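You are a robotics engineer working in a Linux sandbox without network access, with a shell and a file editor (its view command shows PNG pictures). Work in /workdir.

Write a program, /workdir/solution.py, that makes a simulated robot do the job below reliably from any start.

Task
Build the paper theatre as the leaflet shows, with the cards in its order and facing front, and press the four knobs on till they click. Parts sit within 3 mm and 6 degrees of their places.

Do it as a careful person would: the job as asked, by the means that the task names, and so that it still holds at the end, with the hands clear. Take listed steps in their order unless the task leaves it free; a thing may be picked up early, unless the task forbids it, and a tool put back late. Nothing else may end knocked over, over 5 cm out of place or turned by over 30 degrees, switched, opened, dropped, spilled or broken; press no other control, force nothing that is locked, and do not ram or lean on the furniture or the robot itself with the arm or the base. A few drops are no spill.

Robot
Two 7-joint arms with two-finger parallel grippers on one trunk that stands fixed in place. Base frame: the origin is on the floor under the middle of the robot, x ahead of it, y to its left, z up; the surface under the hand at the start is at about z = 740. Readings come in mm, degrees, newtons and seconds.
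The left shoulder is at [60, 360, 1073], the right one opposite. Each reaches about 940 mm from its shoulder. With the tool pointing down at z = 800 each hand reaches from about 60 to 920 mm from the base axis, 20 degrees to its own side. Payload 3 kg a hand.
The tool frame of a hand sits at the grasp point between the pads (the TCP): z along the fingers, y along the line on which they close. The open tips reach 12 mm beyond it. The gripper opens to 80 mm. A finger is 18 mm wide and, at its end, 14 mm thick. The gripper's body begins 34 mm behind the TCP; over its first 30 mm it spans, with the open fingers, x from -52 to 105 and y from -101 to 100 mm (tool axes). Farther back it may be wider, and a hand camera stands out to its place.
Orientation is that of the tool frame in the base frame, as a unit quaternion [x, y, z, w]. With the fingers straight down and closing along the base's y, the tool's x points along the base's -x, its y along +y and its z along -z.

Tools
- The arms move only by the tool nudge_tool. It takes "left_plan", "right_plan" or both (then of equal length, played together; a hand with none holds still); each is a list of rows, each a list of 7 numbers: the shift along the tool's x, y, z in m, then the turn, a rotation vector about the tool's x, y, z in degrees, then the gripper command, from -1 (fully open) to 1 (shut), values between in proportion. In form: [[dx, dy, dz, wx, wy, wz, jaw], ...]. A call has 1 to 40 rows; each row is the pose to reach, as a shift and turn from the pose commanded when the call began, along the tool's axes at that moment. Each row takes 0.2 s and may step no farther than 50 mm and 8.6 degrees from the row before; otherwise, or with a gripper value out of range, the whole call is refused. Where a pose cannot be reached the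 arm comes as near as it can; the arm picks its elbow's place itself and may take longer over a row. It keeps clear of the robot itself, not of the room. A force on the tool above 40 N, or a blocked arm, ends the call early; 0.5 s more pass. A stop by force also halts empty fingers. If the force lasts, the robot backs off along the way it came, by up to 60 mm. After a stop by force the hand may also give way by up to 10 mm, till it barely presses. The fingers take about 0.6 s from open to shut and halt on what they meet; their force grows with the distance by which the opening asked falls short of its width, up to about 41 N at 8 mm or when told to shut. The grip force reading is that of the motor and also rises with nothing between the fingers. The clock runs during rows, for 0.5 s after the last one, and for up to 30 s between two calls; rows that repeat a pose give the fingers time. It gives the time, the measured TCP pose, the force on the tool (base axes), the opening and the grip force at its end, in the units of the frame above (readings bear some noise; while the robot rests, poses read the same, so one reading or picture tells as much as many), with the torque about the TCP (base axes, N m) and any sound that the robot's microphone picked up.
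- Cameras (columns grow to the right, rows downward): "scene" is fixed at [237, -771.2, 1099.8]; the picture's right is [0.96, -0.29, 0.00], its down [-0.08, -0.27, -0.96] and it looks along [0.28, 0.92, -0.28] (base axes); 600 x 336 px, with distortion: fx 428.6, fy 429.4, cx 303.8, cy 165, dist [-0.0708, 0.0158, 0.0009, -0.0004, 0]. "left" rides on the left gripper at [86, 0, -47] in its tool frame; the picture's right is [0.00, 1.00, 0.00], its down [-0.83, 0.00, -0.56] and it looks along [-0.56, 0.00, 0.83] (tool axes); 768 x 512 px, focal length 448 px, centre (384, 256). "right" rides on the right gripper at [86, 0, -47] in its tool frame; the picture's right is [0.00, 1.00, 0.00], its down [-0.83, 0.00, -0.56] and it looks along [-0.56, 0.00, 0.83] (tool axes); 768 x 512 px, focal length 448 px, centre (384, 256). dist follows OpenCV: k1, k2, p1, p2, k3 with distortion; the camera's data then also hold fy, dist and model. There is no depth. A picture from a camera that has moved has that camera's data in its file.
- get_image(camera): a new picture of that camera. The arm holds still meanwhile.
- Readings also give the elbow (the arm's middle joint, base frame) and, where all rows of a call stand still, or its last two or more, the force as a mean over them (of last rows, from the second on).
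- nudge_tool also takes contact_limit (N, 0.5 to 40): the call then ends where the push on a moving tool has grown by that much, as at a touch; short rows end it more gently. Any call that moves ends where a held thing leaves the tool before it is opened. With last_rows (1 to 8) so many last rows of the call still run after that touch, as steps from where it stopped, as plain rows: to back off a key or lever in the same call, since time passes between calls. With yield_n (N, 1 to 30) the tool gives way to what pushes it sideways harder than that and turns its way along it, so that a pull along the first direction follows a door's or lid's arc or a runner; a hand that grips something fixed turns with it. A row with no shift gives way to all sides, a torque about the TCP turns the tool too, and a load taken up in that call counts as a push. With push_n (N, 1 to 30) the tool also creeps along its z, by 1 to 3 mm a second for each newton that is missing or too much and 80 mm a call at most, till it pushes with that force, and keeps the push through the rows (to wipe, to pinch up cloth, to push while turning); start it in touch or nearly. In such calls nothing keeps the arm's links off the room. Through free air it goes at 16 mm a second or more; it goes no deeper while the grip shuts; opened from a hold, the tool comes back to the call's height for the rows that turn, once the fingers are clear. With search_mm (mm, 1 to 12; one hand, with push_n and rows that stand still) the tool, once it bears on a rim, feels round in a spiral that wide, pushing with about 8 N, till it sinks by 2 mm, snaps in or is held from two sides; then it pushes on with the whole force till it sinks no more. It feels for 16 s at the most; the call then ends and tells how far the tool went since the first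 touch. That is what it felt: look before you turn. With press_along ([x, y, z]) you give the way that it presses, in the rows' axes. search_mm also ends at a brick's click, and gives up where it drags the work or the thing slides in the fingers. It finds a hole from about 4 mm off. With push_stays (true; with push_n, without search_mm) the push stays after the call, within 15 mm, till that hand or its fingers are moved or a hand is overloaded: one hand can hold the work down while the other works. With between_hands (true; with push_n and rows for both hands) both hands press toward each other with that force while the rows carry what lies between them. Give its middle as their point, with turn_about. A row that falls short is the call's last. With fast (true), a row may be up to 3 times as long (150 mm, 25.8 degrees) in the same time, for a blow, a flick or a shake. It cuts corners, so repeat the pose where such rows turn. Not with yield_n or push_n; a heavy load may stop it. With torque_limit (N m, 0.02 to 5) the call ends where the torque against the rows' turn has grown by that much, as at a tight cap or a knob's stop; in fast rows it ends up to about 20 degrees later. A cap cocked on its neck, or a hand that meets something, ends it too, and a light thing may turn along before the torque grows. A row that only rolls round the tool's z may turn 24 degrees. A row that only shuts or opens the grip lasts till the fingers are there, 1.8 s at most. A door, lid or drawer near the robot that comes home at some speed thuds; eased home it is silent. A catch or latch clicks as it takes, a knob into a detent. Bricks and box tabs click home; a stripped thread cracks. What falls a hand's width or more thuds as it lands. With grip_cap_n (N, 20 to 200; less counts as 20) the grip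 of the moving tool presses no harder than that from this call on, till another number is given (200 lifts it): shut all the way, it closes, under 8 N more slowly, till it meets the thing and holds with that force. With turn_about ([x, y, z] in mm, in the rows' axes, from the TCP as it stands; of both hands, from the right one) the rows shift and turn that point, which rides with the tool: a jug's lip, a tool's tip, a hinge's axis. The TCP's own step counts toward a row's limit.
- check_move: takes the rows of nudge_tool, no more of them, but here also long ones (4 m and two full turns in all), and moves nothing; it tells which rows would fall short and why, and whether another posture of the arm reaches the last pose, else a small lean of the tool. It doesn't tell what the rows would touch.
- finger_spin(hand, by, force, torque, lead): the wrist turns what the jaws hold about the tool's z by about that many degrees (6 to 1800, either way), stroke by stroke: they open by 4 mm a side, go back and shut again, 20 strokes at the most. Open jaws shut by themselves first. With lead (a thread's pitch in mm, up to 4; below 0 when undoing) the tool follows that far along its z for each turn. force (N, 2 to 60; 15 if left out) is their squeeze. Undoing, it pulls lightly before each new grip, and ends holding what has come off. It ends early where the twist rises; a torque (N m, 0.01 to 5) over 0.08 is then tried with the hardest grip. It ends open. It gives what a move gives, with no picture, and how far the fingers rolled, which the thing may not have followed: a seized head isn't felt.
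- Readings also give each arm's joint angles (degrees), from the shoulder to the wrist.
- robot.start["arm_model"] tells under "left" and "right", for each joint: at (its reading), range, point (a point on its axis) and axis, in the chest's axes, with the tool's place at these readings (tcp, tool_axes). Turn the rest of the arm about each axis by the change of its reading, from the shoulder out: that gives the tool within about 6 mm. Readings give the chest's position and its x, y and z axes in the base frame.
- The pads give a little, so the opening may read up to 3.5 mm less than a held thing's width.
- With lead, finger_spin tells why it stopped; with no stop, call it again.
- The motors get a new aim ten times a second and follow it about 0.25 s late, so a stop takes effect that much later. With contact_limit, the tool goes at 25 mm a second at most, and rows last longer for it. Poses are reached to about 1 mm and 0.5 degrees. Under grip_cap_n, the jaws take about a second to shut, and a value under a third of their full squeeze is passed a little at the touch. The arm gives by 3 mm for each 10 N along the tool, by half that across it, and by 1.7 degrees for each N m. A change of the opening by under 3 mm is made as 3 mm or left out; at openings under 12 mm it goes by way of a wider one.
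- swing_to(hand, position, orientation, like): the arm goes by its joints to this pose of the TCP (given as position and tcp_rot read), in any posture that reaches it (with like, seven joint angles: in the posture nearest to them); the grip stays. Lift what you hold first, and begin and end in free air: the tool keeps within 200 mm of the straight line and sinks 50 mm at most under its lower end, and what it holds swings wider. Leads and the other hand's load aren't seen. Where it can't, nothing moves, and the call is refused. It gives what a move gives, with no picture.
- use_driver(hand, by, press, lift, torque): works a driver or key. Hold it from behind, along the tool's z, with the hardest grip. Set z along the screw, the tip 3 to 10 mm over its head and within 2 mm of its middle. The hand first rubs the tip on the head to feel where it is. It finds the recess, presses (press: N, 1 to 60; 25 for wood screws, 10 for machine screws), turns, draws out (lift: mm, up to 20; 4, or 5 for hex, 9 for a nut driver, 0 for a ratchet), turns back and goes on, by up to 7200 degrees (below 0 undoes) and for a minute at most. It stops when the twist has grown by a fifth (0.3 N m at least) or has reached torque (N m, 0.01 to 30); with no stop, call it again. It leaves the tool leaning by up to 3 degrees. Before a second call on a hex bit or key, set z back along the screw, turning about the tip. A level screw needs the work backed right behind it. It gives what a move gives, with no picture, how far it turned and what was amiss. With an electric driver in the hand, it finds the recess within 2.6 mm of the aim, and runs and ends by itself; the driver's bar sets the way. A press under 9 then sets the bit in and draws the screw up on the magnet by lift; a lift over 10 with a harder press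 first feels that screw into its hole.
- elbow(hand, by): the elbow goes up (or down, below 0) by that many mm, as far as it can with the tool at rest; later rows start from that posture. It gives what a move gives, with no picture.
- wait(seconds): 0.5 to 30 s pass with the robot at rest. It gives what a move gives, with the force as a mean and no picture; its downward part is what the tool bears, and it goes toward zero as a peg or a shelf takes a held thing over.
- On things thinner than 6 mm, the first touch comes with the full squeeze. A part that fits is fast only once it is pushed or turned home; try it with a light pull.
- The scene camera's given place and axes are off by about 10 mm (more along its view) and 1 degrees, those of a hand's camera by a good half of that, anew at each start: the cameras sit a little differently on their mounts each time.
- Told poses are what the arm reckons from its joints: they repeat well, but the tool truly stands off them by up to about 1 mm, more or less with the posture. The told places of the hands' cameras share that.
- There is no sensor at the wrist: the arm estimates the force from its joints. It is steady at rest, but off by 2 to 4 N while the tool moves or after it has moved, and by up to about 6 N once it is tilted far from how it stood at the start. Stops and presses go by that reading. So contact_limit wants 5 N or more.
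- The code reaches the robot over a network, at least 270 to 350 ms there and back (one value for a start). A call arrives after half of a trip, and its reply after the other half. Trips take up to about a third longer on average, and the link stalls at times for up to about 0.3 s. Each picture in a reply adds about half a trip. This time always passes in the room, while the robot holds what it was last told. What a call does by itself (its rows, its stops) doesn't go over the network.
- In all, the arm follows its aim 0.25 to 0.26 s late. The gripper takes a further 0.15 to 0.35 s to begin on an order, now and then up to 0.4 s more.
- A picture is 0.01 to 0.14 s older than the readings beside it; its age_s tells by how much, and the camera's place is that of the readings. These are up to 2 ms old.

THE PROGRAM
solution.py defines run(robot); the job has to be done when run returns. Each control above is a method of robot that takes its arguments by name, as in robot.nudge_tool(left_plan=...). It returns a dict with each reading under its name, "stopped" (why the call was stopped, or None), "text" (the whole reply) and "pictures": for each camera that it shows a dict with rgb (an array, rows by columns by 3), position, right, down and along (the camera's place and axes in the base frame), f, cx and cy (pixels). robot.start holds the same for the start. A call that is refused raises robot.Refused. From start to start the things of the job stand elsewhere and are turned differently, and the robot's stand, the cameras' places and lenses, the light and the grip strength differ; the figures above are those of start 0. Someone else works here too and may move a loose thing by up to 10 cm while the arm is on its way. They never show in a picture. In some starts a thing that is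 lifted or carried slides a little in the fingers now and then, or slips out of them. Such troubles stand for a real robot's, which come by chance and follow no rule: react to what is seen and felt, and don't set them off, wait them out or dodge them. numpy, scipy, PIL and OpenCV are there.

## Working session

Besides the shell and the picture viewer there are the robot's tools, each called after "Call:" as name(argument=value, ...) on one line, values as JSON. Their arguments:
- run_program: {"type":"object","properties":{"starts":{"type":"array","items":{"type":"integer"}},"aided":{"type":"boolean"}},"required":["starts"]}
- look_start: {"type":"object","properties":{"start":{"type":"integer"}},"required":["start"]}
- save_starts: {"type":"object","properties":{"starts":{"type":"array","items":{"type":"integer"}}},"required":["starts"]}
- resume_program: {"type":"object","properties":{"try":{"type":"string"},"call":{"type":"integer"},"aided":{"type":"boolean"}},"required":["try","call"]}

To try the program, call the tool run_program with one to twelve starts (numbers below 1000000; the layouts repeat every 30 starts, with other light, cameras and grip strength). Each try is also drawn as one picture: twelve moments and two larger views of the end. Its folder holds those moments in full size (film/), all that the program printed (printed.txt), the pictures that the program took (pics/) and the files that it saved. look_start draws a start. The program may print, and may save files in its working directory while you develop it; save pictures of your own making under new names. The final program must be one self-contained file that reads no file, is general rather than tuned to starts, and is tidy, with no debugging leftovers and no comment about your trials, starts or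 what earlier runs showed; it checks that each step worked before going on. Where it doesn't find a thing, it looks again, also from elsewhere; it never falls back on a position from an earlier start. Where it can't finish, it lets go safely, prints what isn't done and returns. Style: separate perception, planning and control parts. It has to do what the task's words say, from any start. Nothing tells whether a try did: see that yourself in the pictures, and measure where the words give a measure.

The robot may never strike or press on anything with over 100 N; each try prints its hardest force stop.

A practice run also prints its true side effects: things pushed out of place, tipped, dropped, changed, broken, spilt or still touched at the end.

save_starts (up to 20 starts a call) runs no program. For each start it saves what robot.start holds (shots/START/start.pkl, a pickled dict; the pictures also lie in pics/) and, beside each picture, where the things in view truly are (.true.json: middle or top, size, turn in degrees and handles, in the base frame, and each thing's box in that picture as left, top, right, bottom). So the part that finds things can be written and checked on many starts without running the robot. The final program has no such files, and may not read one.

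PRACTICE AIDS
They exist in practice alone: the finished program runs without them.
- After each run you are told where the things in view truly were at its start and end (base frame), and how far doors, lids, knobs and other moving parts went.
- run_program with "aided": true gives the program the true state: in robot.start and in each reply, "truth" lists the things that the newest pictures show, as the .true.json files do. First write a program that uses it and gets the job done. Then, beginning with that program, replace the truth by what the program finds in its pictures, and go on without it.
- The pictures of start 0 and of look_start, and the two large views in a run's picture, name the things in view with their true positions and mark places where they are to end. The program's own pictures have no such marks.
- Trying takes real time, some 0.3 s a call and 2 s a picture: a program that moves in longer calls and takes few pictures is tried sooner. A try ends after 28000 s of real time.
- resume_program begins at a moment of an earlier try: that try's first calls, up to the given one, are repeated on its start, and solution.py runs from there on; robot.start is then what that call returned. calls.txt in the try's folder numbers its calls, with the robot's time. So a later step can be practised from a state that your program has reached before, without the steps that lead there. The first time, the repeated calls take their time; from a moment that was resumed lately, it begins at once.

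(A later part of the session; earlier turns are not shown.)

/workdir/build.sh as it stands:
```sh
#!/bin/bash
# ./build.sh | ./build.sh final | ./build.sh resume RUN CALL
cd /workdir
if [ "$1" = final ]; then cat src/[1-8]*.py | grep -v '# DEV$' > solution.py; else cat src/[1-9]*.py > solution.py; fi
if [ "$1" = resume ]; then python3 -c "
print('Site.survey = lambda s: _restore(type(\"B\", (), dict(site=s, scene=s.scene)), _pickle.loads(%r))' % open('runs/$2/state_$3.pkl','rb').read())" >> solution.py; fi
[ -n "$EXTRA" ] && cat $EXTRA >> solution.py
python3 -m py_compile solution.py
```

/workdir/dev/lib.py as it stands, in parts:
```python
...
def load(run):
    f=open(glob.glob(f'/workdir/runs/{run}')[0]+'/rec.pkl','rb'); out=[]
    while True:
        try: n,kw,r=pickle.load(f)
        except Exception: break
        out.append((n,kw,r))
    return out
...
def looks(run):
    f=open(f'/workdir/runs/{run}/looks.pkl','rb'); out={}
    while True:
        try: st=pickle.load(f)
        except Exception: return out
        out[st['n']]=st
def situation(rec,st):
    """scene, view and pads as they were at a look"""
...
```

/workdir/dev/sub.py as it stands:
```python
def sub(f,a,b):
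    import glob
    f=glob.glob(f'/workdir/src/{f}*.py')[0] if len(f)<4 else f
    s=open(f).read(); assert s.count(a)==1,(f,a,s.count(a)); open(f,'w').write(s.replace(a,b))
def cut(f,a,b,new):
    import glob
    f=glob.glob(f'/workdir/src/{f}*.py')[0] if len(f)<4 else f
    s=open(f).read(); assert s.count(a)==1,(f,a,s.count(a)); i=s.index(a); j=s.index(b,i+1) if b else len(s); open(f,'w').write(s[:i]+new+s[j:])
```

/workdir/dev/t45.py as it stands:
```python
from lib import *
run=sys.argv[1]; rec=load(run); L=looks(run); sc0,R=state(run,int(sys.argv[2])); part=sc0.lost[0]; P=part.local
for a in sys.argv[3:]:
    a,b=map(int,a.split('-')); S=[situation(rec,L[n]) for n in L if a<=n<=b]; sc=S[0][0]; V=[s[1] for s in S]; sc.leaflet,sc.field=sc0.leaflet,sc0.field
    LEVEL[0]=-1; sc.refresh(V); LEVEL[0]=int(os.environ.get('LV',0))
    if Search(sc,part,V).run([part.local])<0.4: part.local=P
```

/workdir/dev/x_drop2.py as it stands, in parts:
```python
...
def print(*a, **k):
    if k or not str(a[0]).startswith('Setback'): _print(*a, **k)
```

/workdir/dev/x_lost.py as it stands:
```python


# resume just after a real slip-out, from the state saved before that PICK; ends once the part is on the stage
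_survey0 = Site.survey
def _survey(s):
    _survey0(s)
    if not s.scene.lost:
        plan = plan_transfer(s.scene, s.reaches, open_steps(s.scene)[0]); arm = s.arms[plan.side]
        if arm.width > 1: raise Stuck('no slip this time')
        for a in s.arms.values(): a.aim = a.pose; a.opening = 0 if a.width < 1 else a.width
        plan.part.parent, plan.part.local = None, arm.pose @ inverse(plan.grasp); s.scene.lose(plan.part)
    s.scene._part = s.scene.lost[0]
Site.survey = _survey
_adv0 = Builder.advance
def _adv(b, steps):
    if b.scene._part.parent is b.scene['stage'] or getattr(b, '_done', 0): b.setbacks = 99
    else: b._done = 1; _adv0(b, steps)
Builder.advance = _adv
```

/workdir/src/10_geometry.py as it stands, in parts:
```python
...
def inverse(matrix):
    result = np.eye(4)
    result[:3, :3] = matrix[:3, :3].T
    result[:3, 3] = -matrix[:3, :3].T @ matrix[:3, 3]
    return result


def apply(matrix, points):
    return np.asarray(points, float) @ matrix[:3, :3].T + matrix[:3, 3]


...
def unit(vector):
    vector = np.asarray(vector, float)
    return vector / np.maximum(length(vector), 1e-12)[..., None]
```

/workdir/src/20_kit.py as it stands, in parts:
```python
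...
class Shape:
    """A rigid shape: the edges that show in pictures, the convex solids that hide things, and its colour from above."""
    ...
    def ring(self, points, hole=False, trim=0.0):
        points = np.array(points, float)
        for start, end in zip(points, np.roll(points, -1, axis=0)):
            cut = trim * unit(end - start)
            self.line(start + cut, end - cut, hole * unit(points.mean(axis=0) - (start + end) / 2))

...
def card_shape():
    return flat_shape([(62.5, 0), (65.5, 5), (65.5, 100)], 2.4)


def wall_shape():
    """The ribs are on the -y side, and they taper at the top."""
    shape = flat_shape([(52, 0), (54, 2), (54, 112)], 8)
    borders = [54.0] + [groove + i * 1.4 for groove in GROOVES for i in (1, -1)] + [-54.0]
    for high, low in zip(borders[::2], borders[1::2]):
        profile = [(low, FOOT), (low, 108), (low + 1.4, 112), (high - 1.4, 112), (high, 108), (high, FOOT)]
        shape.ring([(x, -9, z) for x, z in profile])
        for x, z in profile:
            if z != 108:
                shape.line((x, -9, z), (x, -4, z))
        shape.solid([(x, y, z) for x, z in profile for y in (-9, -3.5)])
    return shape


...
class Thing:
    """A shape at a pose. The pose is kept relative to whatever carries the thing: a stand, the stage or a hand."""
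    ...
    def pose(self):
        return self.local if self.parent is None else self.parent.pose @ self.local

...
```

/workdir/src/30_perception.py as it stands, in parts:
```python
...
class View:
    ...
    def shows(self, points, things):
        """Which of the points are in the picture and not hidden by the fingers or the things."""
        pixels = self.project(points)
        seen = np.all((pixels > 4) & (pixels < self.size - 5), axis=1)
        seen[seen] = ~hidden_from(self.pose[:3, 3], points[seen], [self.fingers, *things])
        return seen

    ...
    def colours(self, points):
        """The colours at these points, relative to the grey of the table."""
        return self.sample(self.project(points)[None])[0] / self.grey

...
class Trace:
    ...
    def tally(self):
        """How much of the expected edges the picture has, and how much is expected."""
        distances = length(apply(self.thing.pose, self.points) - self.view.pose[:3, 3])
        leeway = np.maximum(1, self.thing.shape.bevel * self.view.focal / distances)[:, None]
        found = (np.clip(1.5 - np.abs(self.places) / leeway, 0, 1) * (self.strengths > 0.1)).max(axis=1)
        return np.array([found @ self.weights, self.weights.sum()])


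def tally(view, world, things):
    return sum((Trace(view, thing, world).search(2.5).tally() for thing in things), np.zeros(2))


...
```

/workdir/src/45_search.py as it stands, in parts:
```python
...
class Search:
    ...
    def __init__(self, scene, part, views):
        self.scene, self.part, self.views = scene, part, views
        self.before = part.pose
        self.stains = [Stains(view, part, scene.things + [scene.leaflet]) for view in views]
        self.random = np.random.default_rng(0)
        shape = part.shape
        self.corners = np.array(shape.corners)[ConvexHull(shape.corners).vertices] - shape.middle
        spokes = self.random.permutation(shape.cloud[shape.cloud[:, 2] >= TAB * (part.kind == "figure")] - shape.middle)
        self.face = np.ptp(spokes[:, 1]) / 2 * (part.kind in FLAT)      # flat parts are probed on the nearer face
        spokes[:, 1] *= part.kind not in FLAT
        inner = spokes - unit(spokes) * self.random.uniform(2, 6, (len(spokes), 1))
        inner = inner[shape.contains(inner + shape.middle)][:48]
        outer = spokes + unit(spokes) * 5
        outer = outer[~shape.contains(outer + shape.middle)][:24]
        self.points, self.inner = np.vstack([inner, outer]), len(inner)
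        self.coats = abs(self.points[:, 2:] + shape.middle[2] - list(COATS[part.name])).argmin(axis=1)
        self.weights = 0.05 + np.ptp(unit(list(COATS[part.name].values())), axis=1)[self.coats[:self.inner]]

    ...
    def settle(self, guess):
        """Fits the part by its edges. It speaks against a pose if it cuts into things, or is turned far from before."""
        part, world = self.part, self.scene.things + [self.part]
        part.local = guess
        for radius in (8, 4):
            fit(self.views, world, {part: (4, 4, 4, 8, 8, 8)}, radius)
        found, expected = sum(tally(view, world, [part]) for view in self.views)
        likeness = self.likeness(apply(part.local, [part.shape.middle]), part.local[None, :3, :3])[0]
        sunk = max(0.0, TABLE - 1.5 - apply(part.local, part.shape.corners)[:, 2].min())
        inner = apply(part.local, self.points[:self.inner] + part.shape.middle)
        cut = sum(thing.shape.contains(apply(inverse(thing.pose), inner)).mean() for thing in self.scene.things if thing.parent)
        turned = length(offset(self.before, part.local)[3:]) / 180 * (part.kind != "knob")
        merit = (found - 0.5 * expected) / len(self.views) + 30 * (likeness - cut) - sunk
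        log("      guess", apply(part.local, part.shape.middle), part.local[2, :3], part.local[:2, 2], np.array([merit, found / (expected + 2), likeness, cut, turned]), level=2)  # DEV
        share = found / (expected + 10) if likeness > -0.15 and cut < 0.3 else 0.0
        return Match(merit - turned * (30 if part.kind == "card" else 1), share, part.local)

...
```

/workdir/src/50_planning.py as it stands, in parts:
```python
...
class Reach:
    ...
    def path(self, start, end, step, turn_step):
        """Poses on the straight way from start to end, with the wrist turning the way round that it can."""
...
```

View /tmp/m.png

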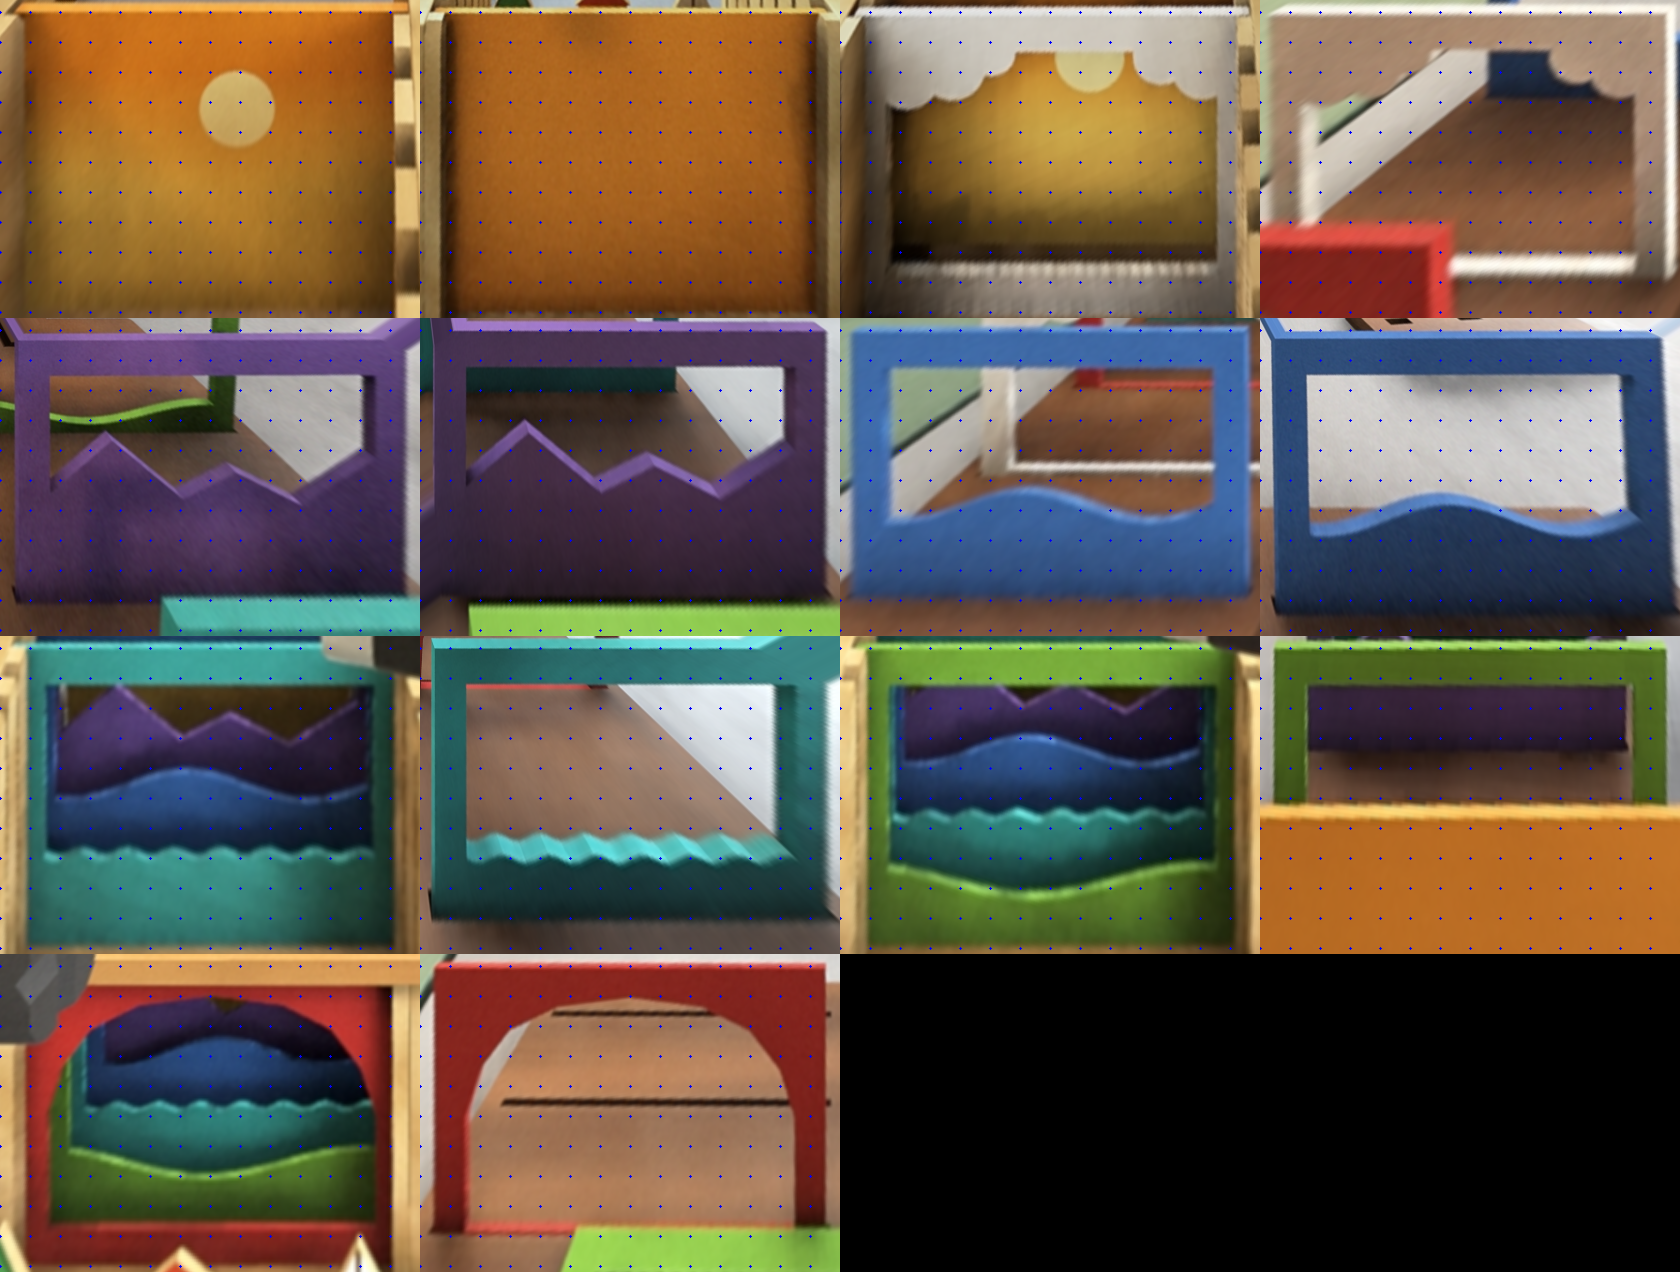

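```bash
cd /workdir; sed -n '/^def pierce/,/^def top_features/p' src/30_perception.py; cat dev/t38.py
```

```text
def pierce(origin, rays, normals, distances):
    return entry(origin, rays, normals, distances) < 1


def hidden_from(camera, points, things):
    """Which of the points lie behind or inside one of the things."""
    hidden = np.zeros(len(points), bool)
    for thing in things:
        back = inverse(thing.pose)
        origin = apply(back, camera)
        rays = apply(back, points) - origin
        doubtful = ~hidden & pierce(origin, rays, *thing.shape.hull)
        if doubtful.any():
            hidden[doubtful] = np.any([pierce(origin, rays[doubtful], *solid) for solid in thing.shape.solids], axis=0)
    return hidden


class Eye:
    """A hand camera: where it is said to sit on the hand, and the correction from there to where it truly sits."""

    MOUNT = pose((86, 0, -47.2), (0, -34.2, 0)) @ upright(0, 0, 0, 90)

    def __init__(self):
        self.correction = np.eye(4)

    def calibrate(self, sightings):
        """Finds the correction under which a thing, seen from several sides, stands at one place on the table.

        A sighting is the told pose of the camera and the pose of the thing in the camera.
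        Returns the thing's latest place, or None where too few of the sightings agree.
        """
        def misfits(values):
            correction, place = pose(values[:3], values[3:6]), anchor @ pose(values[6:9], values[9:])
            return np.array([offset(place, told @ correction @ seen) for told, seen in kept]) * (1, 1, 1, 4, 4, 4)

        def cost(values):
            return np.append(misfits(values) / 0.3, values / (9, 9, 9, 1, 1, 1, 99, 99, 0.3, 0.1, 0.1, 99))

        kept = list(sightings)
        while len(kept) >= (4 if len(kept) == len(sightings) else 6):
            anchor = levelled(kept[-1][0] @ kept[-1][1], TABLE)
            values = least_squares(cost, np.zeros(12), loss="soft_l1").x
            log("calibrating", values[:6], length(misfits(values)))  # DEV
            if length(misfits(values)).max() < 2:
                self.correction = pose(values[:3], values[3:6])
                return levelled(sightings[-1][0] @ self.correction @ sightings[-1][1], TABLE)
            kept.pop(length(misfits(values)).argmax())
        return None


class View:
    """A picture of a hand camera, with the pose and the opening of that hand."""

    def __init__(self, picture, eye, opening):
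        self.told = np.eye(4)
        axes = np.array([picture["right"], picture["down"], picture["along"]]).T
        self.told[:3, :3] = Rotation.from_matrix(axes).as_matrix()
        self.told[:3, 3] = picture["position"]
        self.eye = eye
        self.hand = self.told @ inverse(Eye.MOUNT)
        self.focal = picture["f"]
        self.centre = np.array([picture["cx"], picture["cy"]]) - 0.5
        self.rgb = cv2.GaussianBlur(np.asarray(picture["rgb"], np.float32), (0, 0), 0.7)
        self.size = np.array(self.rgb.shape[1::-1])
        self.grain = float(np.median(length(np.diff(self.rgb[::4], axis=1))))
        self.grey = self._table_colour()
        self.fingers = Thing("fingers", Shape(), self.hand)
        for box in hand_boxes(opening)[-6:]:
            self.fingers.shape.box(*(box + [[-1, 1], [-0.1, 0.1], [0, 1]]))

    def _table_colour(self):
        colours = self.rgb[::8, ::8].reshape(-1, 3)
        colours = colours[colours.max(axis=1) > np.percentile(colours.max(axis=1), 30) - 1]
        saturation = np.ptp(colours, axis=1) / (colours.max(axis=1) + 1)
        greenish = colours[:, 1] - (colours[:, 0] + colours[:, 2]) / 2 > 0.05 * colours[:, 1]
        saturation = saturation + 0.2 * greenish
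        return np.median(colours[saturation <= max(0.22, np.percentile(saturation, 3))], axis=0) + 1

    @property
    def pose(self):
        return self.told @ self.eye.correction

    def project(self, points):
        local = apply(inverse(self.pose), points)
        return local[..., :2] / np.maximum(local[..., 2:], 1e-3) * self.focal + self.centre

    def shows(self, points, things):
        """Which of the points are in the picture and not hidden by the fingers or the things."""
        pixels = self.project(points)
        seen = np.all((pixels > 4) & (pixels < self.size - 5), axis=1)
        seen[seen] = ~hidden_from(self.pose[:3, 3], points[seen], [self.fingers, *things])
        return seen

    def sample(self, pixels, interpolation=cv2.INTER_LINEAR):
        pixels = np.clip(pixels, -100, 3000).astype(np.float32)
        return cv2.remap(self.rgb, pixels[..., 0], pixels[..., 1], interpolation, borderMode=cv2.BORDER_REPLICATE)

    def colours(self, points):
        """The colours at these points, relative to the grey of the table."""
        return self.sample(self.project(points)[None])[0] / self.grey

    def edges_near(self, pixels, normals, polarity, radius):
        """For each pixel, the offsets along its normal and the strengths (0 to 1) of the likeliest edges near it."""
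        steps = np.arange(-radius - 1, radius + 1.01, 0.5)
        line = pixels[:, None] + steps[:, None] * normals[:, None]
        along = normals[:, None, ::-1] * (1, -1)
        profile = sum(self.sample(line + k * along, cv2.INTER_CUBIC) for k in (-1.5, 0, 1.5)) / 3
        change = profile[:, 2:] - profile[:, :-2]
        slope = length(change) * (change.sum(axis=2) * polarity[:, None] <= 0)
        before, middle, after = slope[:, :-2], slope[:, 1:-1], slope[:, 2:]
        places = steps[2:-2] + 0.25 * (before - after) / np.minimum(before - 2 * middle + after, -1e-6)
        excess = np.maximum(middle - 2.0 - 1.5 * self.grain, 0) * ((middle >= before) & (middle > after))
        strength = excess / (excess + 8.0)
        best = np.argsort(-strength, axis=1)[:, :4]
        return np.take_along_axis(places, best, 1).clip(-99, 99), np.take_along_axis(strength, best, 1)


class Trace:
    """Points on those edges of a thing that a view should show."""

    def __init__(self, view, thing, world):
        self.view, self.thing = view, thing
        edges = np.array(thing.shape.edges + self._rod_outlines() + self._cap_outlines(), float)
        ends = view.project(apply(thing.pose, edges[:, :2]))
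        counts = np.clip(length(ends[:, 1] - ends[:, 0]) / 5, 1, 40).astype(int)
        edge = np.repeat(np.arange(len(edges)), counts)
        share = np.concatenate([(np.arange(count) + 0.8) / (count + 0.6) for count in counts])
        points = edges[edge, 0] + share[:, None] * (edges[edge, 1] - edges[edge, 0])
        seen = view.shows(apply(thing.pose, points), world)
        self.edge, self.points = edge[seen], points[seen]
        along = unit(edges[:, 1] - edges[:, 0])[self.edge]
        self.pixels = self.now()
        self.normals = unit(self.now(0.01 * along) - self.pixels)[:, ::-1] * (1, -1)
        self.polarity = np.sign(((self.now(0.01 * edges[self.edge, 2]) - self.pixels) * self.normals).sum(axis=1))
        self.weights = self._line_weights()
        behind, ahead = self._flanks(along)
        self.outward = 1.0 * behind - ahead
        self.weights[behind & ahead & (self.polarity == 0)] *= 0.35     # creases are often faint
        self.places = self.strengths = np.zeros((0, 4))

    def _line_weights(self):
        """Many points on one line of the picture tell little more than a few, even if they belong to different edges."""
        _, first, edge = np.unique(self.edge, return_index=True, return_inverse=True)
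        normals = self.normals[first]
        gaps = normals @ self.pixels.T - (normals * self.pixels[first]).sum(axis=1)[:, None]
        counts = ((abs(gaps) < 1.5) & (abs(normals @ self.normals.T) > 0.995)).sum(axis=1).clip(1)[edge]
        return np.minimum(np.minimum(1, 2 / np.sqrt(counts)), 13 / counts)

    def _flanks(self, along):
        """Which points have the thing itself next to them in the picture, against their normals and along them."""
        camera = apply(inverse(self.thing.pose), self.view.pose[:3, 3])
        rays = self.points - camera
        aside = 0.4 * unit(np.cross(along, rays))
        return [np.any([pierce(camera, 3 * (rays + side * aside), *solid) for solid in self.thing.shape.solids], axis=0)
                for side in SIGNS]

    def _rod_outlines(self):
        camera = apply(inverse(self.thing.pose), self.view.pose[:3, 3])[:2]
        lines = []
        for x, y, radius, low, high in self.thing.shape.rods:
            ray = np.array([x, y]) - camera
            sine = min(1.0, radius / length(ray))
            for side in SIGNS:
                point = (x, y) + radius * (side * np.sqrt(1 - sine ** 2) * unit(ray)[::-1] * (1, -1) - sine * unit(ray))
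                lines.append(((*point, low), (*point, high), (0, 0, 0)))
        return lines

    def _cap_outlines(self):
        """These are rough, so they only serve to tell which way a loose thing lies."""
        camera = apply(inverse(self.thing.pose), self.view.pose[:3, 3])
        lines = []
        for radius, height, rounding in self.thing.shape.caps if self.thing.parent is None else ():
            ray = (0, 0, height) - camera
            aside = unit(np.cross(ray, (0, 0, 1)))
            normals = unit([np.cos(a) * aside + np.sin(a) * np.cross(aside, unit(ray)) - ray * (radius + rounding) / (ray @ ray)
                            for a in np.linspace(0, np.pi, 11)])
            points = (0, 0, height) + radius * unit(normals * (1, 1, 0)) + rounding * normals
            lines += [(start, end, (0, 0, 0)) for start, end in zip(points, points[1:])]
        return lines

    def now(self, shift=0.0):
        return self.view.project(apply(self.thing.pose, self.points + shift))

    def search(self, radius):
        if len(self.points):
            self.places, self.strengths = self.view.edges_near(self.pixels, self.normals, self.polarity, radius)
        return self

    def errors(self, scale):
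        """Distance of each point from the edge that suits it best, and the trust in that match."""
        gaps = self.places - ((self.now() - self.pixels) * self.normals).sum(axis=1)[:, None]
        trust = self.strengths / (1 + (gaps / scale) ** 2) ** 2
        best = (np.arange(len(gaps)), trust.argmax(axis=1))
        return gaps[best], trust[best]

    def slopes(self, mover):
        """How the points move across their edges when the thing itself, or one that carries it, moves."""
        if not mover.carries(self.thing):
            return np.zeros((len(self.points), 6))
        points = apply(self.thing.pose, self.points)
        local = apply(inverse(self.view.pose), points)
        pull = np.column_stack([self.normals, -(self.normals * local[:, :2]).sum(axis=1) / local[:, 2]])
        pull = (pull * self.view.focal / local[:, 2:]) @ self.view.pose[:3, :3].T @ mover.pose[:3, :3]
        return np.hstack([pull, np.radians(np.cross(apply(inverse(mover.pose), points), pull))])

    def tally(self):
        """How much of the expected edges the picture has, and how much is expected."""
        distances = length(apply(self.thing.pose, self.points) - self.view.pose[:3, 3])
        leeway = np.maximum(1, self.thing.shape.bevel * self.view.focal / distances)[:, None]
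        found = (np.clip(1.5 - np.abs(self.places) / leeway, 0, 1) * (self.strengths > 0.1)).max(axis=1)
        return np.array([found @ self.weights, self.weights.sum()])


def tally(view, world, things):
    return sum((Trace(view, thing, world).search(2.5).tally() for thing in things), np.zeros(2))


def support(view, world, carrier):
    """The share of the expected edges of a thing, and of all that it carries, which the view has."""
    found, expected = tally(view, world, filter(carrier.carries, world))
    return float(found / (expected + 2))


def fit(views, world, slack, radius=6.0, traced=None):
    """Moves the things in slack, within their slack, so that they and what they carry lie on the views' edges.

    Blur makes a thing look a little fatter or thinner than it is. That swelling is fitted along, and then dropped.
    """
    things = list(slack)
    traced = traced or [thing for thing in world if any(mover.carries(thing) for mover in things)]
    traced = list(itertools.product(views, traced))
    anchors = [thing.local for thing in things]
    stiffness = 1 / np.concatenate([slack[thing] for thing in things] + [[SWELLING] * len(traced)]) ** 2
    for reach in (radius, max(radius / 2, 2.5), 2.5):
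        traces = [Trace(view, thing, world).search(reach) for view, thing in traced]
        slopes = np.vstack([np.hstack([trace.slopes(thing) for thing in things]) for trace in traces])
        slopes = np.hstack([slopes, block_diag(*[trace.outward[:, None] for trace in traces])])
        for scale in reach * np.array([1.0, 0.8, 0.6, 0.45, 0.35]):
            errors, trust = np.hstack([trace.errors(scale) for trace in traces])
            weights = 4 * trust * np.concatenate([trace.weights for trace in traces])
            drift = np.concatenate([offset(anchor, thing.local) for anchor, thing in zip(anchors, things)])
            drift = np.pad(drift, (0, len(traced)))
            step = np.linalg.solve((slopes.T * weights) @ slopes + np.diag(stiffness),
                                   slopes.T @ (weights * errors) - stiffness * drift)
            for thing, change in zip(things, step[:-len(traced)].reshape(-1, 6)):
                thing.local = thing.local @ pose(change[:3], change[3:])


def best_fit(view, world, thing, guesses, slack, radius=5.0, enough=1.0):
    """Fits the thing from each guess, till one has enough support, and leaves it at the best. Returns its support."""
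    best, most = thing.local, -1.0
    for guess in guesses:
        thing.local = guess
        fit([view], world, {thing: slack}, radius)
        share = support(view, world, thing)
        if share > most + 0.01:
            best, most = thing.local, share
        if most >= enough:
            break
    thing.local = best
    return most


def tones(colours):
    """How much the colours (relative to the table) look like light wood, dark wood, the bare table and paper."""
    red, green, blue = np.moveaxis(colours, -1, 0)
    wood = np.clip(((red - blue) / (red + blue + 0.02) - 0.06) / 0.1, 0, 1) * (red > 0.95 * green)
    light = np.clip((green - 0.55) / 0.2, 0, 1)
    bare = np.clip((0.28 - np.ptp(colours, axis=-1) / (colours.max(axis=-1) + 0.02)) / 0.1, 0, 1)
    return {"light": wood * light, "dark": wood * (1 - light), "bare": bare, "paper": np.log(colours.min(axis=-1) + 0.3)}


def top_maps(views, xs, ys, height):
    """Edge directions and tones on a level plane, merged from the views."""
    grid = np.stack(np.broadcast_arrays(xs[:, None], ys[None, :], height), axis=-1)
    sums, cover = {}, 0.0
    for view in views:
        seen = view.shows(grid[::4, ::4].reshape(-1, 3), []).reshape(grid[::4, ::4].shape[:2])
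        seen = cv2.resize(cv2.erode(seen.astype(np.float32), np.ones((3, 3))), grid.shape[1::-1])
        weight = seen * unit(view.pose[:3, 3] - grid)[..., 2].astype(np.float32) ** 6
        colours = cv2.GaussianBlur(view.sample(view.project(grid)) / view.grey, (0, 0), 0.7)
        dx, dy = np.gradient(np.sqrt(colours), axis=(0, 1))
        xx, yy, xy = (cv2.GaussianBlur(part.sum(axis=2), (0, 0), 0.7) for part in (dx * dx, dy * dy, dx * dy))
        maps = {"cos": (xx - yy) / (xx + yy + 0.002), "sin": 2 * xy / (xx + yy + 0.002), **tones(colours)}
        for name, values in maps.items():
            sums[name] = sums.get(name, 0.0) + weight * values
        cover = cover + weight
    return {name: (values / (cover + 1e-3)).astype(np.float32) for name, values in sums.items()}


def top_features(family, from_view=None):
from lib import *
import re
ims=[]
for d in sorted(glob.glob('/workdir/runs/019*')):
    run=os.path.basename(d); rec=None
    for m in re.finditer(r'DROP (\w+) (\d+) (\d+) (\d+) (.*)',open(d+'/log.txt').read()):
        name,n0,n1,n2,T=m[1],int(m[2]),int(m[3]),int(m[4]),eval(m[5]); tag=run[9:]+name
        if not T or sys.argv[1:] and not any(re.search(a,tag) for a in sys.argv[1:]): continue
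        if rec is None: rec=load(run); L=looks(run); st=pickle.load(open(glob.glob(d+'/state*')[0],'rb'))
        out=[]; LEVEL[0]=int(os.environ.get('LV',-1))
        for a,b in ((n0,n1),(n1,n2+1)):
            S=[situation(rec,L[n]) for n in L if a<n<b]
            if not S: continue
            sc=S[0][0]; V=[s[1] for s in S]; sc.leaflet=Thing('leaflet',leaflet_shape(),st['leaflet']); sc.field=st['field']
            kind='figure' if name in FIGURE_PROFILES else 'card' if name in CARD_COLOURS else name
            part=Thing(kind,figure_shape(FIGURE_PROFILES[name]) if kind=='figure' else globals()[kind+'_shape'](),name=name)
            m0=max(n for n in L if n<n0); sc0,v0,_=situation(rec,L[m0]); p0=min([p for p in sc0.things if p.name==name],key=lambda p:length(p.pose[:2,3]-v0.hand[:2,3])).pose
            side=L[m0]['side']; part.local=prev if out and good else reading(rec[n0][2],side)@inverse(reading(rec[m0+2][2],side))@p0
            sc.refresh(V)
            t=time.time(); se=Search(sc,part,V); share=se.run([p0,part.local]) if not os.environ.get('MAP') else 0
            prev=part.local; good=share>.6
            out.append(f'{len(V)}v {share:.2f} err {length(apply(part.pose,part.shape.middle)-T[0][0]):.0f} tilt {np.degrees(np.arccos(part.pose[2,2].clip(-1,1))):.0f} {time.time()-t:.0f}s')
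        pickle.dump((run,[n for n in L if n0<n<=n2][-1],kind,name,part.local,[t.local for t in sc.things]),open(f'/workdir/dev/cases/{tag}.pkl','wb'))
        print(tag,T[0][2],'|',' | '.join(out),flush=True)
        if os.environ.get('MAP'):
            row=[]
            for v,stn in zip(V,se.stains):
                c=v.project(np.array(T[0][0])); r=150 if kind in('card','wall') else 44
                crop=lambda im:cv2.resize(cv2.getRectSubPix(im.astype(np.float32),(2*r,2*r),tuple(map(float,c))),(190,190))[::-1,::-1]
                row+=[crop(v.rgb[:,:,::-1]),crop(cv2.resize(np.dstack([127.5*(1+stn.sharp[i%len(stn.sharp)]) for i in range(3)]),None,fx=2,fy=2))]
            ims.append(np.hstack(row).clip(0,255).astype(np.uint8)); continue
        v=max(V,key=lambda v:tally(v,sc.things+[part],[part])[1]); im=overlay(v,[part],sc.things+[part],rot=False)
        c=v.project(np.array(T[0][0]))*2; r=330 if kind in('card','wall') else 110
        im=cv2.resize(cv2.getRectSubPix(im,(2*r,2*r),tuple(map(float,c))),(260,260),interpolation=cv2.INTER_AREA)[::-1,::-1].copy(); cv2.putText(im,tag,(3,16),0,.6,(0,0,255),2); ims.append(im)
montage(ims,1) if os.environ.get('MAP') else montage(ims,6)
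```

```bash
cd /workdir/dev; cat > t51.py <<'E'
from lib import *
D={}
for run in sorted(glob.glob('/workdir/runs/029_*')):
    run=os.path.basename(run); rec=load(run); L=looks(run)
    for n in sorted(L)[3:]:
        sc,v,pads=situation(rec,L[n])
        for c in sc.things:
            if c.name in ('curtain','lake') and c.parent is not None and c.parent is not pads:
                cam=apply(inverse(c.pose),v.pose[:3,3])-(0,0,95); s=np.sign(cam[1])
                if abs(unit(cam)[1])<0.3: continue
                P=apply(c.pose,[(x,1.4*s,94) for x in range(-50,51,10)]); ok=v.shows(P,sc.things)
                if ok.sum()<5: continue
                N=c.pose[:2,1]*s; D.setdefault((c.name,int(np.round(np.degrees(np.arctan2(N[1],N[0]))/60)*60)%360,'back' if s>0 else 'front'),[]).append(np.median(v.colours(P)[ok].max(axis=1)))
for k in sorted(D): print(k,len(D[k]),np.percentile(D[k],[10,50,90]))
E
python3 t51.py
```

```text
('curtain', 0, 'back') 76 [0.32 0.59 0.71]
('curtain', 60, 'back') 6 [0.16 0.25 0.27]
('curtain', 120, 'back') 8 [0.2  0.24 0.29]
('curtain', 180, 'back') 8 [0.21 0.3  0.39]
('curtain', 180, 'front') 93 [0.49 0.76 0.99]
('curtain', 240, 'back') 2 [0.23 0.25 0.26]
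('lake', 0, 'back') 31 [0.43 0.51 0.59]
('lake', 0, 'front') 2 [0.33 0.34 0.34]
('lake', 60, 'front') 6 [0.24 0.25 0.25]
('lake', 180, 'front') 122 [0.6  0.72 0.84]
('lake', 240, 'front') 9 [0.44 0.48 0.65]
```

```bash
cd /workdir/dev; cat > e.py <<'E'
from sub import *
sub('20','''def wall_shape():''','''def picture_shape(name):
    """The picture on a card: the outline of its window on both faces, or the sun on the front of the sky."""
    def wave(height, swing, crest, period):
        return [(x, height + swing * np.cos(2 * np.pi * (x - crest) / period)) for x in np.linspace(-54.3, 54.3, 29)]

    lintel, sill = [(54.3, 88), (-54.3, 88)], [(-54.3, 12), (54.3, 12)]
    arch = [(54.3, 48.7), (50, 66), (40, 78.7), (21.7, 85.7)]
    outlines = {"sky": [(9 + 12.7 * np.cos(a), 67.7 + 12.7 * np.sin(a)) for a in np.arange(16) * np.pi / 8],
                "cloud": sill + [(54.3, 72.5), (48, 71.5), (39.5, 76.5), (35, 76.5), (28.7, 79.5), (26, 88), (-13, 88),
                                 (-16.3, 80.5), (-23, 79), (-26.3, 74), (-34, 71), (-39.6, 72), (-48, 68), (-54.3, 70.4)],
                "mountain": lintel + [(-54.3, 48.7), (-35.2, 66), (-9.8, 46.3), (5.8, 56), (29, 44.2), (54.3, 61.8)],
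                "hill": lintel + wave(40.5, 5, -6.7, 80),
                "lake": lintel + wave(30, 1.3, -6.7, 15.4),
                "meadow": lintel + wave(22, -5.3, -5, 107),
                "curtain": sill + arch + [(0, 88)] + [(-x, z) for x, z in arch[::-1]]}
    shape = Shape()
    shape.solids = card_shape().solids
    for y in (-1.2,) if name == "sky" else (-1.2, 1.2):
        shape.ring([(x, y, z) for x, z in outlines[name]])
    return shape


def wall_shape():''')
sub('45','''        self.coats = abs(''','''        self.pictures = [Thing("picture", picture_shape(part.name), parent=part)] if part.kind == "card" else []
        self.coats = abs(''')
sub('45','''        likeness = self.likeness(apply(part.local''','''        pictured = sum(tally(view, world, self.pictures) for view in self.views) @ (6, -2.4)
        likeness = self.likeness(apply(part.local''')
sub('45','''merit = (found - 0.5 * expected) /''','''merit = (found - 0.5 * expected + pictured) /''')
sub('45','''likeness, cut, turned])''','''likeness, cut, turned, pictured / len(self.views)])''')
sub('45','''(30 if part.kind == "card" else 1)''','''(20 if part.kind == "card" else 1)''')
E
python3 e.py; LV=2 python3 t45.py 032_start11 155 181-188 189-197 | cut -c1-170 | tail -29
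```

```text
[0]       guess [604.03 113.5  837.53] [-0.74  0.19  0.64] [-0.22 -0.73] [17.85  0.9   0.26  0.    0.28 -2.78]
[0]       guess [602.21 117.51 829.73] [-0.62  0.31 -0.72] [ 0.18 -0.67] [-17.12   0.31  -0.29   0.04   0.77  -1.94]
[0]       guess [603.92 113.56 837.39] [ 0.74  0.2  -0.64] [0.23 0.73] [41.35  0.96  0.26  0.    0.74 18.41]
[0]       guess [599.85 117.23 828.18] [0.63 0.31 0.72] [-0.18  0.67] [-13.54   0.3   -0.21   0.02   0.27  -1.36]
[0]       guess [604.03 113.5  837.53] [ 0.74 -0.19  0.64] [-0.22 -0.73] [19.9   0.9   0.29  0.    0.97 -1.69]
[0]       guess [599.88 117.24 828.11] [-0.63 -0.3   0.72] [-0.18  0.67] [-19.88   0.3   -0.3    0.04   0.91  -4.11]
[0]       guess [603.92 113.56 837.39] [-0.74 -0.2  -0.64] [0.23 0.73] [31.23  0.96  0.31  0.    0.9   6.72]
[0]       guess [602.21 117.51 829.73] [ 0.62 -0.31 -0.72] [ 0.18 -0.67] [-20.7    0.31  -0.33   0.08   0.91  -3.3 ]
[0]    LOCATED cloud [603.92 113.56 837.39] up [ 0.74  0.2  -0.64] top towards [0.23 0.73] [26.57  0.9 ]
[0]       guess [603.3  113.92 837.82] [ 0.74  0.2  -0.64] [0.22 0.73] [61.24  0.92  0.35  0.    0.   28.9 ]
[0]       guess [624.07 116.34 744.15] [-0.01  1.    0.  ] [0.37 0.93] [2.47 0.   0.08 0.   0.46 0.  ]
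[0]       guess [642.47 115.39 745.95] [ 0.    1.   -0.05] [ 0.99 -0.13] [4.36 0.59 0.13 0.   0.49 0.  ]
[0]       guess [602.16 113.98 833.62] [ 0.7   0.23 -0.67] [0.23 0.7 ] [8.91 0.46 0.28 0.   0.02 2.35]
[0]       guess [635.48 126.47 750.09] [-0.03 -1.    0.01] [0.99 0.16] [1.38 0.37 0.07 0.02 0.78 0.  ]
[0]       guess [645.42 129.62 748.54] [0.01 1.   0.05] [1.   0.04] [4.53 0.52 0.16 0.02 0.49 0.  ]
[0]       guess [608.49 130.92 737.79] [-0.16  0.98 -0.13] [-0.72  0.69] [-18.94   0.47   0.04   0.04   0.69   0.  ]
[0]       guess [564.03  94.94 782.5 ] [-0.66 -0.75 -0.02] [-0.96  0.28] [-20.35   0.35   0.09   0.     0.72 -16.09]
[0]       guess [595.7  142.25 753.93] [-0.05 -1.   -0.02] [-0.99  0.13] [-15.49   0.32  -0.08   0.02   0.61  -8.39]
[0]       guess [537.31  58.05 753.68] [-0.02 -0.98  0.22] [ 0.82 -0.53] [-35.     0.19  -0.01   0.04   0.89 -24.41]
[0]       guess [603.3  113.92 837.82] [ 0.74  0.2  -0.64] [0.22 0.73] [61.27  0.92  0.35  0.    0.   28.92]
[0]       guess [603.3  113.92 837.82] [ 0.74  0.2  -0.64] [0.22 0.73] [61.31  0.92  0.35  0.    0.   28.96]
[0]       guess [604.07 115.77 836.35] [0.66 0.18 0.73] [-0.08  0.68] [-10.73   0.41  -0.05   0.     0.5   -5.34]
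[0]       guess [603.31 114.03 837.83] [-0.74  0.2   0.64] [-0.22 -0.73] [35.12  0.87  0.3   0.    1.    7.3 ]
[0]       guess [604.12 115.42 836.67] [-0.64  0.2  -0.74] [ 0.1  -0.66] [-16.     0.35  -0.1    0.04   0.5   -4.65]
[0]       guess [603.3  113.92 837.82] [-0.74 -0.2  -0.64] [0.22 0.73] [46.37  0.92  0.34  0.04  1.   15.5 ]
[0]       guess [604.07 115.37 836.55] [ 0.64 -0.2  -0.74] [ 0.1  -0.66] [-19.8    0.34  -0.16   0.12   0.98  -3.88]
[0]       guess [603.31 114.03 837.83] [ 0.74 -0.2   0.64] [-0.22 -0.73] [38.24  0.87  0.32  0.02  1.   10.45]
[0]       guess [604.06 115.76 836.38] [-0.66 -0.18  0.73] [-0.08  0.68] [-15.45   0.41  -0.09   0.02   0.99  -7.93]
[0]    LOCATED cloud [603.3  113.92 837.82] up [ 0.74  0.2  -0.64] top towards [0.22 0.73] [61.3   0.89]
```

```bash
cd /workdir; ls runs/032_start15/state* runs/032_start8/state* runs/032_start10/state* | tr '\n' ' '; EXTRA=dev/x_lost.py ./build.sh resume 032_start15 79; cd dev; timeout 560 python3 t38.py sky cloud mount hill lake meadow curtain
```

```text
runs/032_start10/state_35.pkl runs/032_start10/state_46.pkl runs/032_start10/state_63.pkl runs/032_start15/state_34.pkl runs/032_start15/state_51.pkl runs/032_start15/state_61.pkl runs/032_start15/state_79.pkl runs/032_start8/state_114.pkl runs/032_start8/state_34.pkl runs/032_start8/state_44.pkl runs/032_start8/state_61.pkl runs/032_start8/state_78.pkl runs/032_start8/state_88.pkl runs/032_start8/state_98.pkl 0lake 18 | 4v 0.87 err 1 tilt 18 4s | 4v 0.86 err 1 tilt 18 4s
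0cloud 90 | 4v 0.91 err 0 tilt 90 3s | 4v 0.93 err 1 tilt 90 4s
12cloud 4 | 4v 0.60 err 2 tilt 2 3s | 4v 0.88 err 2 tilt 4 3s
12hill 90 | 4v 0.85 err 1 tilt 90 4s | 4v 0.86 err 1 tilt 90 4s
2meadow 1 | 4v 0.90 err 2 tilt 1 3s | 4v 0.91 err 2 tilt 1 3s
2mountain 28 | 4v 0.87 err 2 tilt 28 3s | 4v 0.89 err 3 tilt 28 3s
3lake 4 | 4v 0.91 err 2 tilt 4 3s | 4v 0.84 err 2 tilt 4 3s
3curtain 16 | 4v 0.89 err 2 tilt 15 3s | 4v 0.82 err 2 tilt 15 3s
4curtain 4 | 4v 0.86 err 3 tilt 4 3s | 4v 0.88 err 3 tilt 4 3s
4lake 28 | 4v 0.68 err 3 tilt 29 3s | 4v 0.89 err 2 tilt 28 4s
9curtain 4 | 4v 0.87 err 2 tilt 4 3s | 4v 0.87 err 2 tilt 4 3s
9hill 76 | 4v 0.84 err 2 tilt 76 4s | 4v 0.88 err 2 tilt 76 4s
```

Call:
resume_program(try="032_start15", call=79)

```text
start 15: the program ran to its end; ended at 852 s after 225 calls; force stops 0; side effects: none; picture: runs/033_start15/film.png
truly, at the start (base frame, mm): theatre stage middle [671.0, -8.0, 809.0], turned 107.0 degrees; side wall middle [794.0, -222.0, 801.0], turned -77.0 degrees; side wall middle [809.0, -290.0, 801.0], turned 103.0 degrees; sky card middle [836.0, 200.0, 795.0], turned -97.0 degrees; cloud card middle [631.0, 225.0, 795.0], turned -97.0 degrees; mountain card middle [754.0, 210.0, 795.0], turned -97.0 degrees; hill card middle [589.0, 230.0, 795.0], turned -97.0 degrees; lake card middle [714.0, 215.0, 795.0], turned -97.0 degrees; meadow card middle [794.0, 205.0, 795.0], turned -97.0 degrees; curtain card middle [673.0, 220.0, 795.0], turned -97.0 degrees; theatre roof middle [618.0, -261.0, 760.0], turned -93.0 degrees; tree figure middle [502.0, -95.0, 771.0], turned -104.0 degrees; roof knob middle [493.0, -188.0, 759.0], turned -92.0 degrees; roof knob middle [491.0, -233.0, 759.0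], turned -92.0 degrees; roof knob middle [490.0, -278.0, 759.0], turned -92.0 degrees; roof knob middle [489.0, -323.0, 759.0], turned -92.0 degrees
truly, at the end (base frame, mm): theatre stage middle [671.0, -7.0, 809.0], turned 107.0 degrees; side wall middle [794.0, -222.0, 801.0], turned -77.0 degrees; side wall middle [809.0, -290.0, 801.0], turned 103.0 degrees; sky card middle [836.0, 200.0, 795.0], turned -97.0 degrees; cloud card middle [631.0, 225.0, 795.0], turned -97.0 degrees; mountain card middle [754.0, 210.0, 795.0], turned -97.0 degrees; hill card middle [589.0, 230.0, 795.0], turned -97.0 degrees; lake card middle [714.0, 215.0, 795.0], turned -97.0 degrees; meadow card middle [794.0, 205.0, 795.0], turned -97.0 degrees; curtain card middle [673.0, 220.0, 795.0], turned -97.0 degrees; theatre roof middle [618.0, -261.0, 760.0], turned -93.0 degrees; tree figure middle [746.0, -39.0, 775.0], turned -73.0 degrees; house figure middle [730.0, 11.0, 771.0], turned -73.0 degrees; boat figure middle [473.0, 6.0, 769.0], turned -84.0 degrees; roof knob middle [493.0, -188.0, 759.0], turned -92.0 degrees; roof knob middle [491.0, -233.0, 759.0], turned -92.0 degrees
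Setback: the boat could not be picked up where it lay.
Setback: the boat could not be picked up where it lay.
Setback: the boat could not be picked up where it lay.
Setback: the boat could not be picked up where it lay.
Not done: boat, wall, wall, sky, cloud, mountain, hill, lake, meadow, curtain, roof, knob, knob, knob, knob
real 587 cpu 100
```

```bash
cd /workdir; grep -v "follow\|then\| up \[" runs/033_start15/log.txt | grep -v "  up " | cut -c1-190 | head -60; grep LOCATED runs/033_start15/log.txt | cut -c1-170
```

```text
[16]    pickup inf None
[16]    shove 1.34 left [-82.27 -47.5    0.  ] [ 0.02  0.44 -0.9 ]
[20] TROUBLE the boat could not be picked up where it lay
[22]    LAG [-2.49 -6.26  3.76  0.66  0.52  0.25]
[32]    UNWIND left [-148.7   53.6  125.5  146.5  -42.3   76.1    3.5]
[33]    unwound [-30.3 -29.6  -1.7 149.7  -0.9  59.7 -31.3] [-0.99  0.99 -0.77  0.   -0.11  0.11]
[41]    pickup inf None
[41]    shove 0.37 left [-19.   -32.91   0.  ] [ 0.  0. -1.]
[42]    UNWIND right [-148.5   54.   125.4  146.4  -42.7   76.8    4. ]
[43]    unwound [-30.  -29.6  -1.9 149.7  -1.1  59.7 -30.8] [-0.45  0.71  0.2   0.11 -0.11  0.23]
[47] TROUBLE the boat could not be picked up where it lay
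[49]    LAG [-0.43 -0.66  3.38  0.16 -0.01  0.  ]
[52]    LAG [-1.64  2.43  1.47  0.11 -0.04  0.13]
[68]    pickup inf None
[68]    shove 0.0 right [-10.    17.32   0.  ] [ 0.  0. -1.]
[72] TROUBLE the boat could not be picked up where it lay
[90]    pickup inf None
[90]    shove 0.0 left [  5.18 -19.32   0.  ] [ 0.  0. -1.]
[95] TROUBLE the boat could not be picked up where it lay
[97]    LAG [-0.66 -1.45  3.89  0.    0.   -0.  ]
[100]    LAG [-2.21  1.96  1.33  0.21 -0.21  0.17]
[116]    pickup 14.19 ('right', array([  0. , -11.5, -23. , -90. ,  -0. ,  -0. ]), 0, 52)
[119]    near [55.46 63.45] [-0.81 -0.54 -0.43 -0.07 -0.23 -0.18]
[120]    short -2.0 [ 0.6 -0.2  1.1]
[128]    closed 44.8 [ 0.6 -0.3  1. ]
[135]    GAUGED 0.79 [ 0.32  0.13  1.22 -2.1  -1.04 -2.68]
[135]    GOAL 10.0 None [ -0.35 -10.72 -23.   -90.     0.82  -0.82]
[139]    SET DOWN [555.1  105.1  742.36] [ 0.02 -1.    0.  ] [-0.82  0.78 -0.47  0.24  0.41  0.08] [0.  0.2 0.5]
[158]    pickup 6.87 ('right', array([  0.  , -11.5 , -17.  , -69.28, -69.28, -69.28]), 0, 48)
[162]    near [56.57 65.25] [-1.33 -0.45 -1.6   0.28 -0.29 -0.24]
[163]    short -2.0 [ 0.8 -0.3  0.3]
[171]    closed 32.5 [ 0.8 -0.3  0.4]
[178]    GAUGED 0.8 [-1.44  0.11  1.12 -0.04 -1.33 -0.6 ]
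[183]    HANDED 3.4 [-1.4  1.  -0.9] [ 2.5 -0.9  1.1]
[190]    GAUGED 0.75 [-3.72 -0.15  2.55 -2.34  1.76 -2.9 ]
[190]    GOAL 1.0 figure stand [  -3.8    -0.    -50.43   -2.76   -0.   -179.98]
[193]    in hand [10.89  0.76] [-3.71 -0.08  2.46  0.13  1.76  0.  ] | alt [11.97  0.79] [ 0.44 -0.53  0.03]
[193]    at [ -0.97   0.68 152.66   0.22   0.02   0.01]
[196]    in hand [11.98  0.79] [-3.62 -0.05  2.58  0.23  1.67  0.  ] | alt [12.17  0.81] [ 0.29  0.11 -0.45]
[196]    at [-0.28  0.91 16.43  0.32  0.12  0.05]
[197]    lowered [-0.53  0.27  4.51  0.32  0.13 -0.02] [-0.7  0.5 -0.9] True {}
[198]    in hand [9.14 0.78] [-3.45 -0.11  2.72  0.49  1.76 -0.01] | alt [10.08  0.81] [ 0.58 -0.1  -0.02]
[198]    at [-0.09  0.55  4.33  0.6  -0.01  0.08]
[198]    grounded [-0.16  1.71  1.81]
[199]    rubbed [-0.09  0.24  4.1  -0.08 -0.25  0.01] [-1.2  1.4 -1.4] False
[200]    lowered [ 0.09  0.02  0.1  -0.08 -0.25  0.01] [-1.5  1.6 -1.6] False {}
[203]    VERIFY boat 0.91 [ 0.06 -0.13 -0.01 -0.21  0.01 -0.06]
[203] PICK tree right 1.41 [   0.      0.    -26.     25.05   -0.   -178.25]
[204]    UNWIND left [ 20.5 -44.1 -47.1 147.8 -33.1  69.2  -4.1]
[205]    unwound [-29.8 -29.5  -2.  149.7  -1.2  59.8 -31. ] [-1.16  1.07  0.05  0.   -0.    0.  ]
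[209]    focus 0.91 [-0.13  0.29 -0.07 -0.12  0.01 -0.02]
[211]    gripped 3.9 21.4 [-0.6 -0.2 -0.6] [ 0.1  -0.63 -0.6  -0.24  0.04  0.09]
[214]    in hand [9.72 0.84] [-0.07 -0.06 -0.19  0.02  0.01 -0.  ] | alt [10.86  0.85] [ 0.38 -0.59  0.07]
[214]    at [ -1.78   0.26 148.36   0.18   0.13  -0.17]
[217]    in hand [9.23 0.82] [-0.   -0.04 -0.14 -0.04  0.04 -0.  ] | alt [10.9   0.85] [ 0.44 -0.64  0.33]
[217]    at [-0.19  0.09 17.26  0.1   0.09  0.28]
[218]    lowered [ 0.16 -0.16  6.97 -0.02  0.02  0.22] [ 0.8  0.4 -1.5] True {}
[219]    in hand [9.76 0.85] [-0.13 -0.04 -0.35  0.01  0.09 -0.  ] | alt [11.55  0.88] [ 0.36 -0.77  0.24]
[219]    at [-0.09  0.03  7.47  0.15  0.02  0.42]
[219]    grounded [ 0.11 -0.37  0.54]
[8]    LOCATED boat [594.5   10.4  761.23] up [-0.02  1.    0.05] top towards [-0.97  0.22] [30.57  0.81]
[16]    LOCATED boat [594.6   10.24 760.93] up [0. 1. 0.] top towards [-0.97  0.22] [35.    0.83]
[31]    LOCATED boat [562.75  -8.38 744.23] up [-0.    1.    0.07] top towards [-0.92  0.38] [29.9   0.84]
[41]    LOCATED boat [562.13  -9.2  742.02] up [-0.07  1.   -0.02] top towards [-0.93  0.38] [28.45  0.73]
[60]    LOCATED boat [545.27 -41.55 743.24] up [ 0.03 -1.   -0.01] top towards [-0.93  0.37] [24.03  0.74]
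[68]    LOCATED boat [545.25 -41.77 742.31] up [-0.08  1.   -0.03] top towards [-0.92  0.38] [30.05  0.76]
[82]    LOCATED boat [538.25 -24.88 742.76] up [-0.08  1.   -0.01] top towards [-0.93  0.37] [24.7   0.73]
[90]    LOCATED boat [538.31 -24.68 741.75] up [-0.    1.   -0.04] top towards [-0.92  0.38] [29.17  0.75]
[108]    LOCATED boat [542.07 -42.53 743.36] up [-0.12 -0.99  0.  ] top towards [-0.92  0.39] [27.17  0.77]
[116]    LOCATED boat [541.95 -42.92 742.31] up [ 0.06 -1.   -0.02] top towards [-0.92  0.39] [29.18  0.75]
[150]    LOCATED boat [531.82 107.92 741.89] up [-0.   -1.    0.01] top towards [-1.  0.] [31.18  0.84]
[158]    LOCATED boat [531.97 107.68 742.01] up [ 0.   -1.    0.01] top towards [-1. -0.] [34.37  0.83]
```

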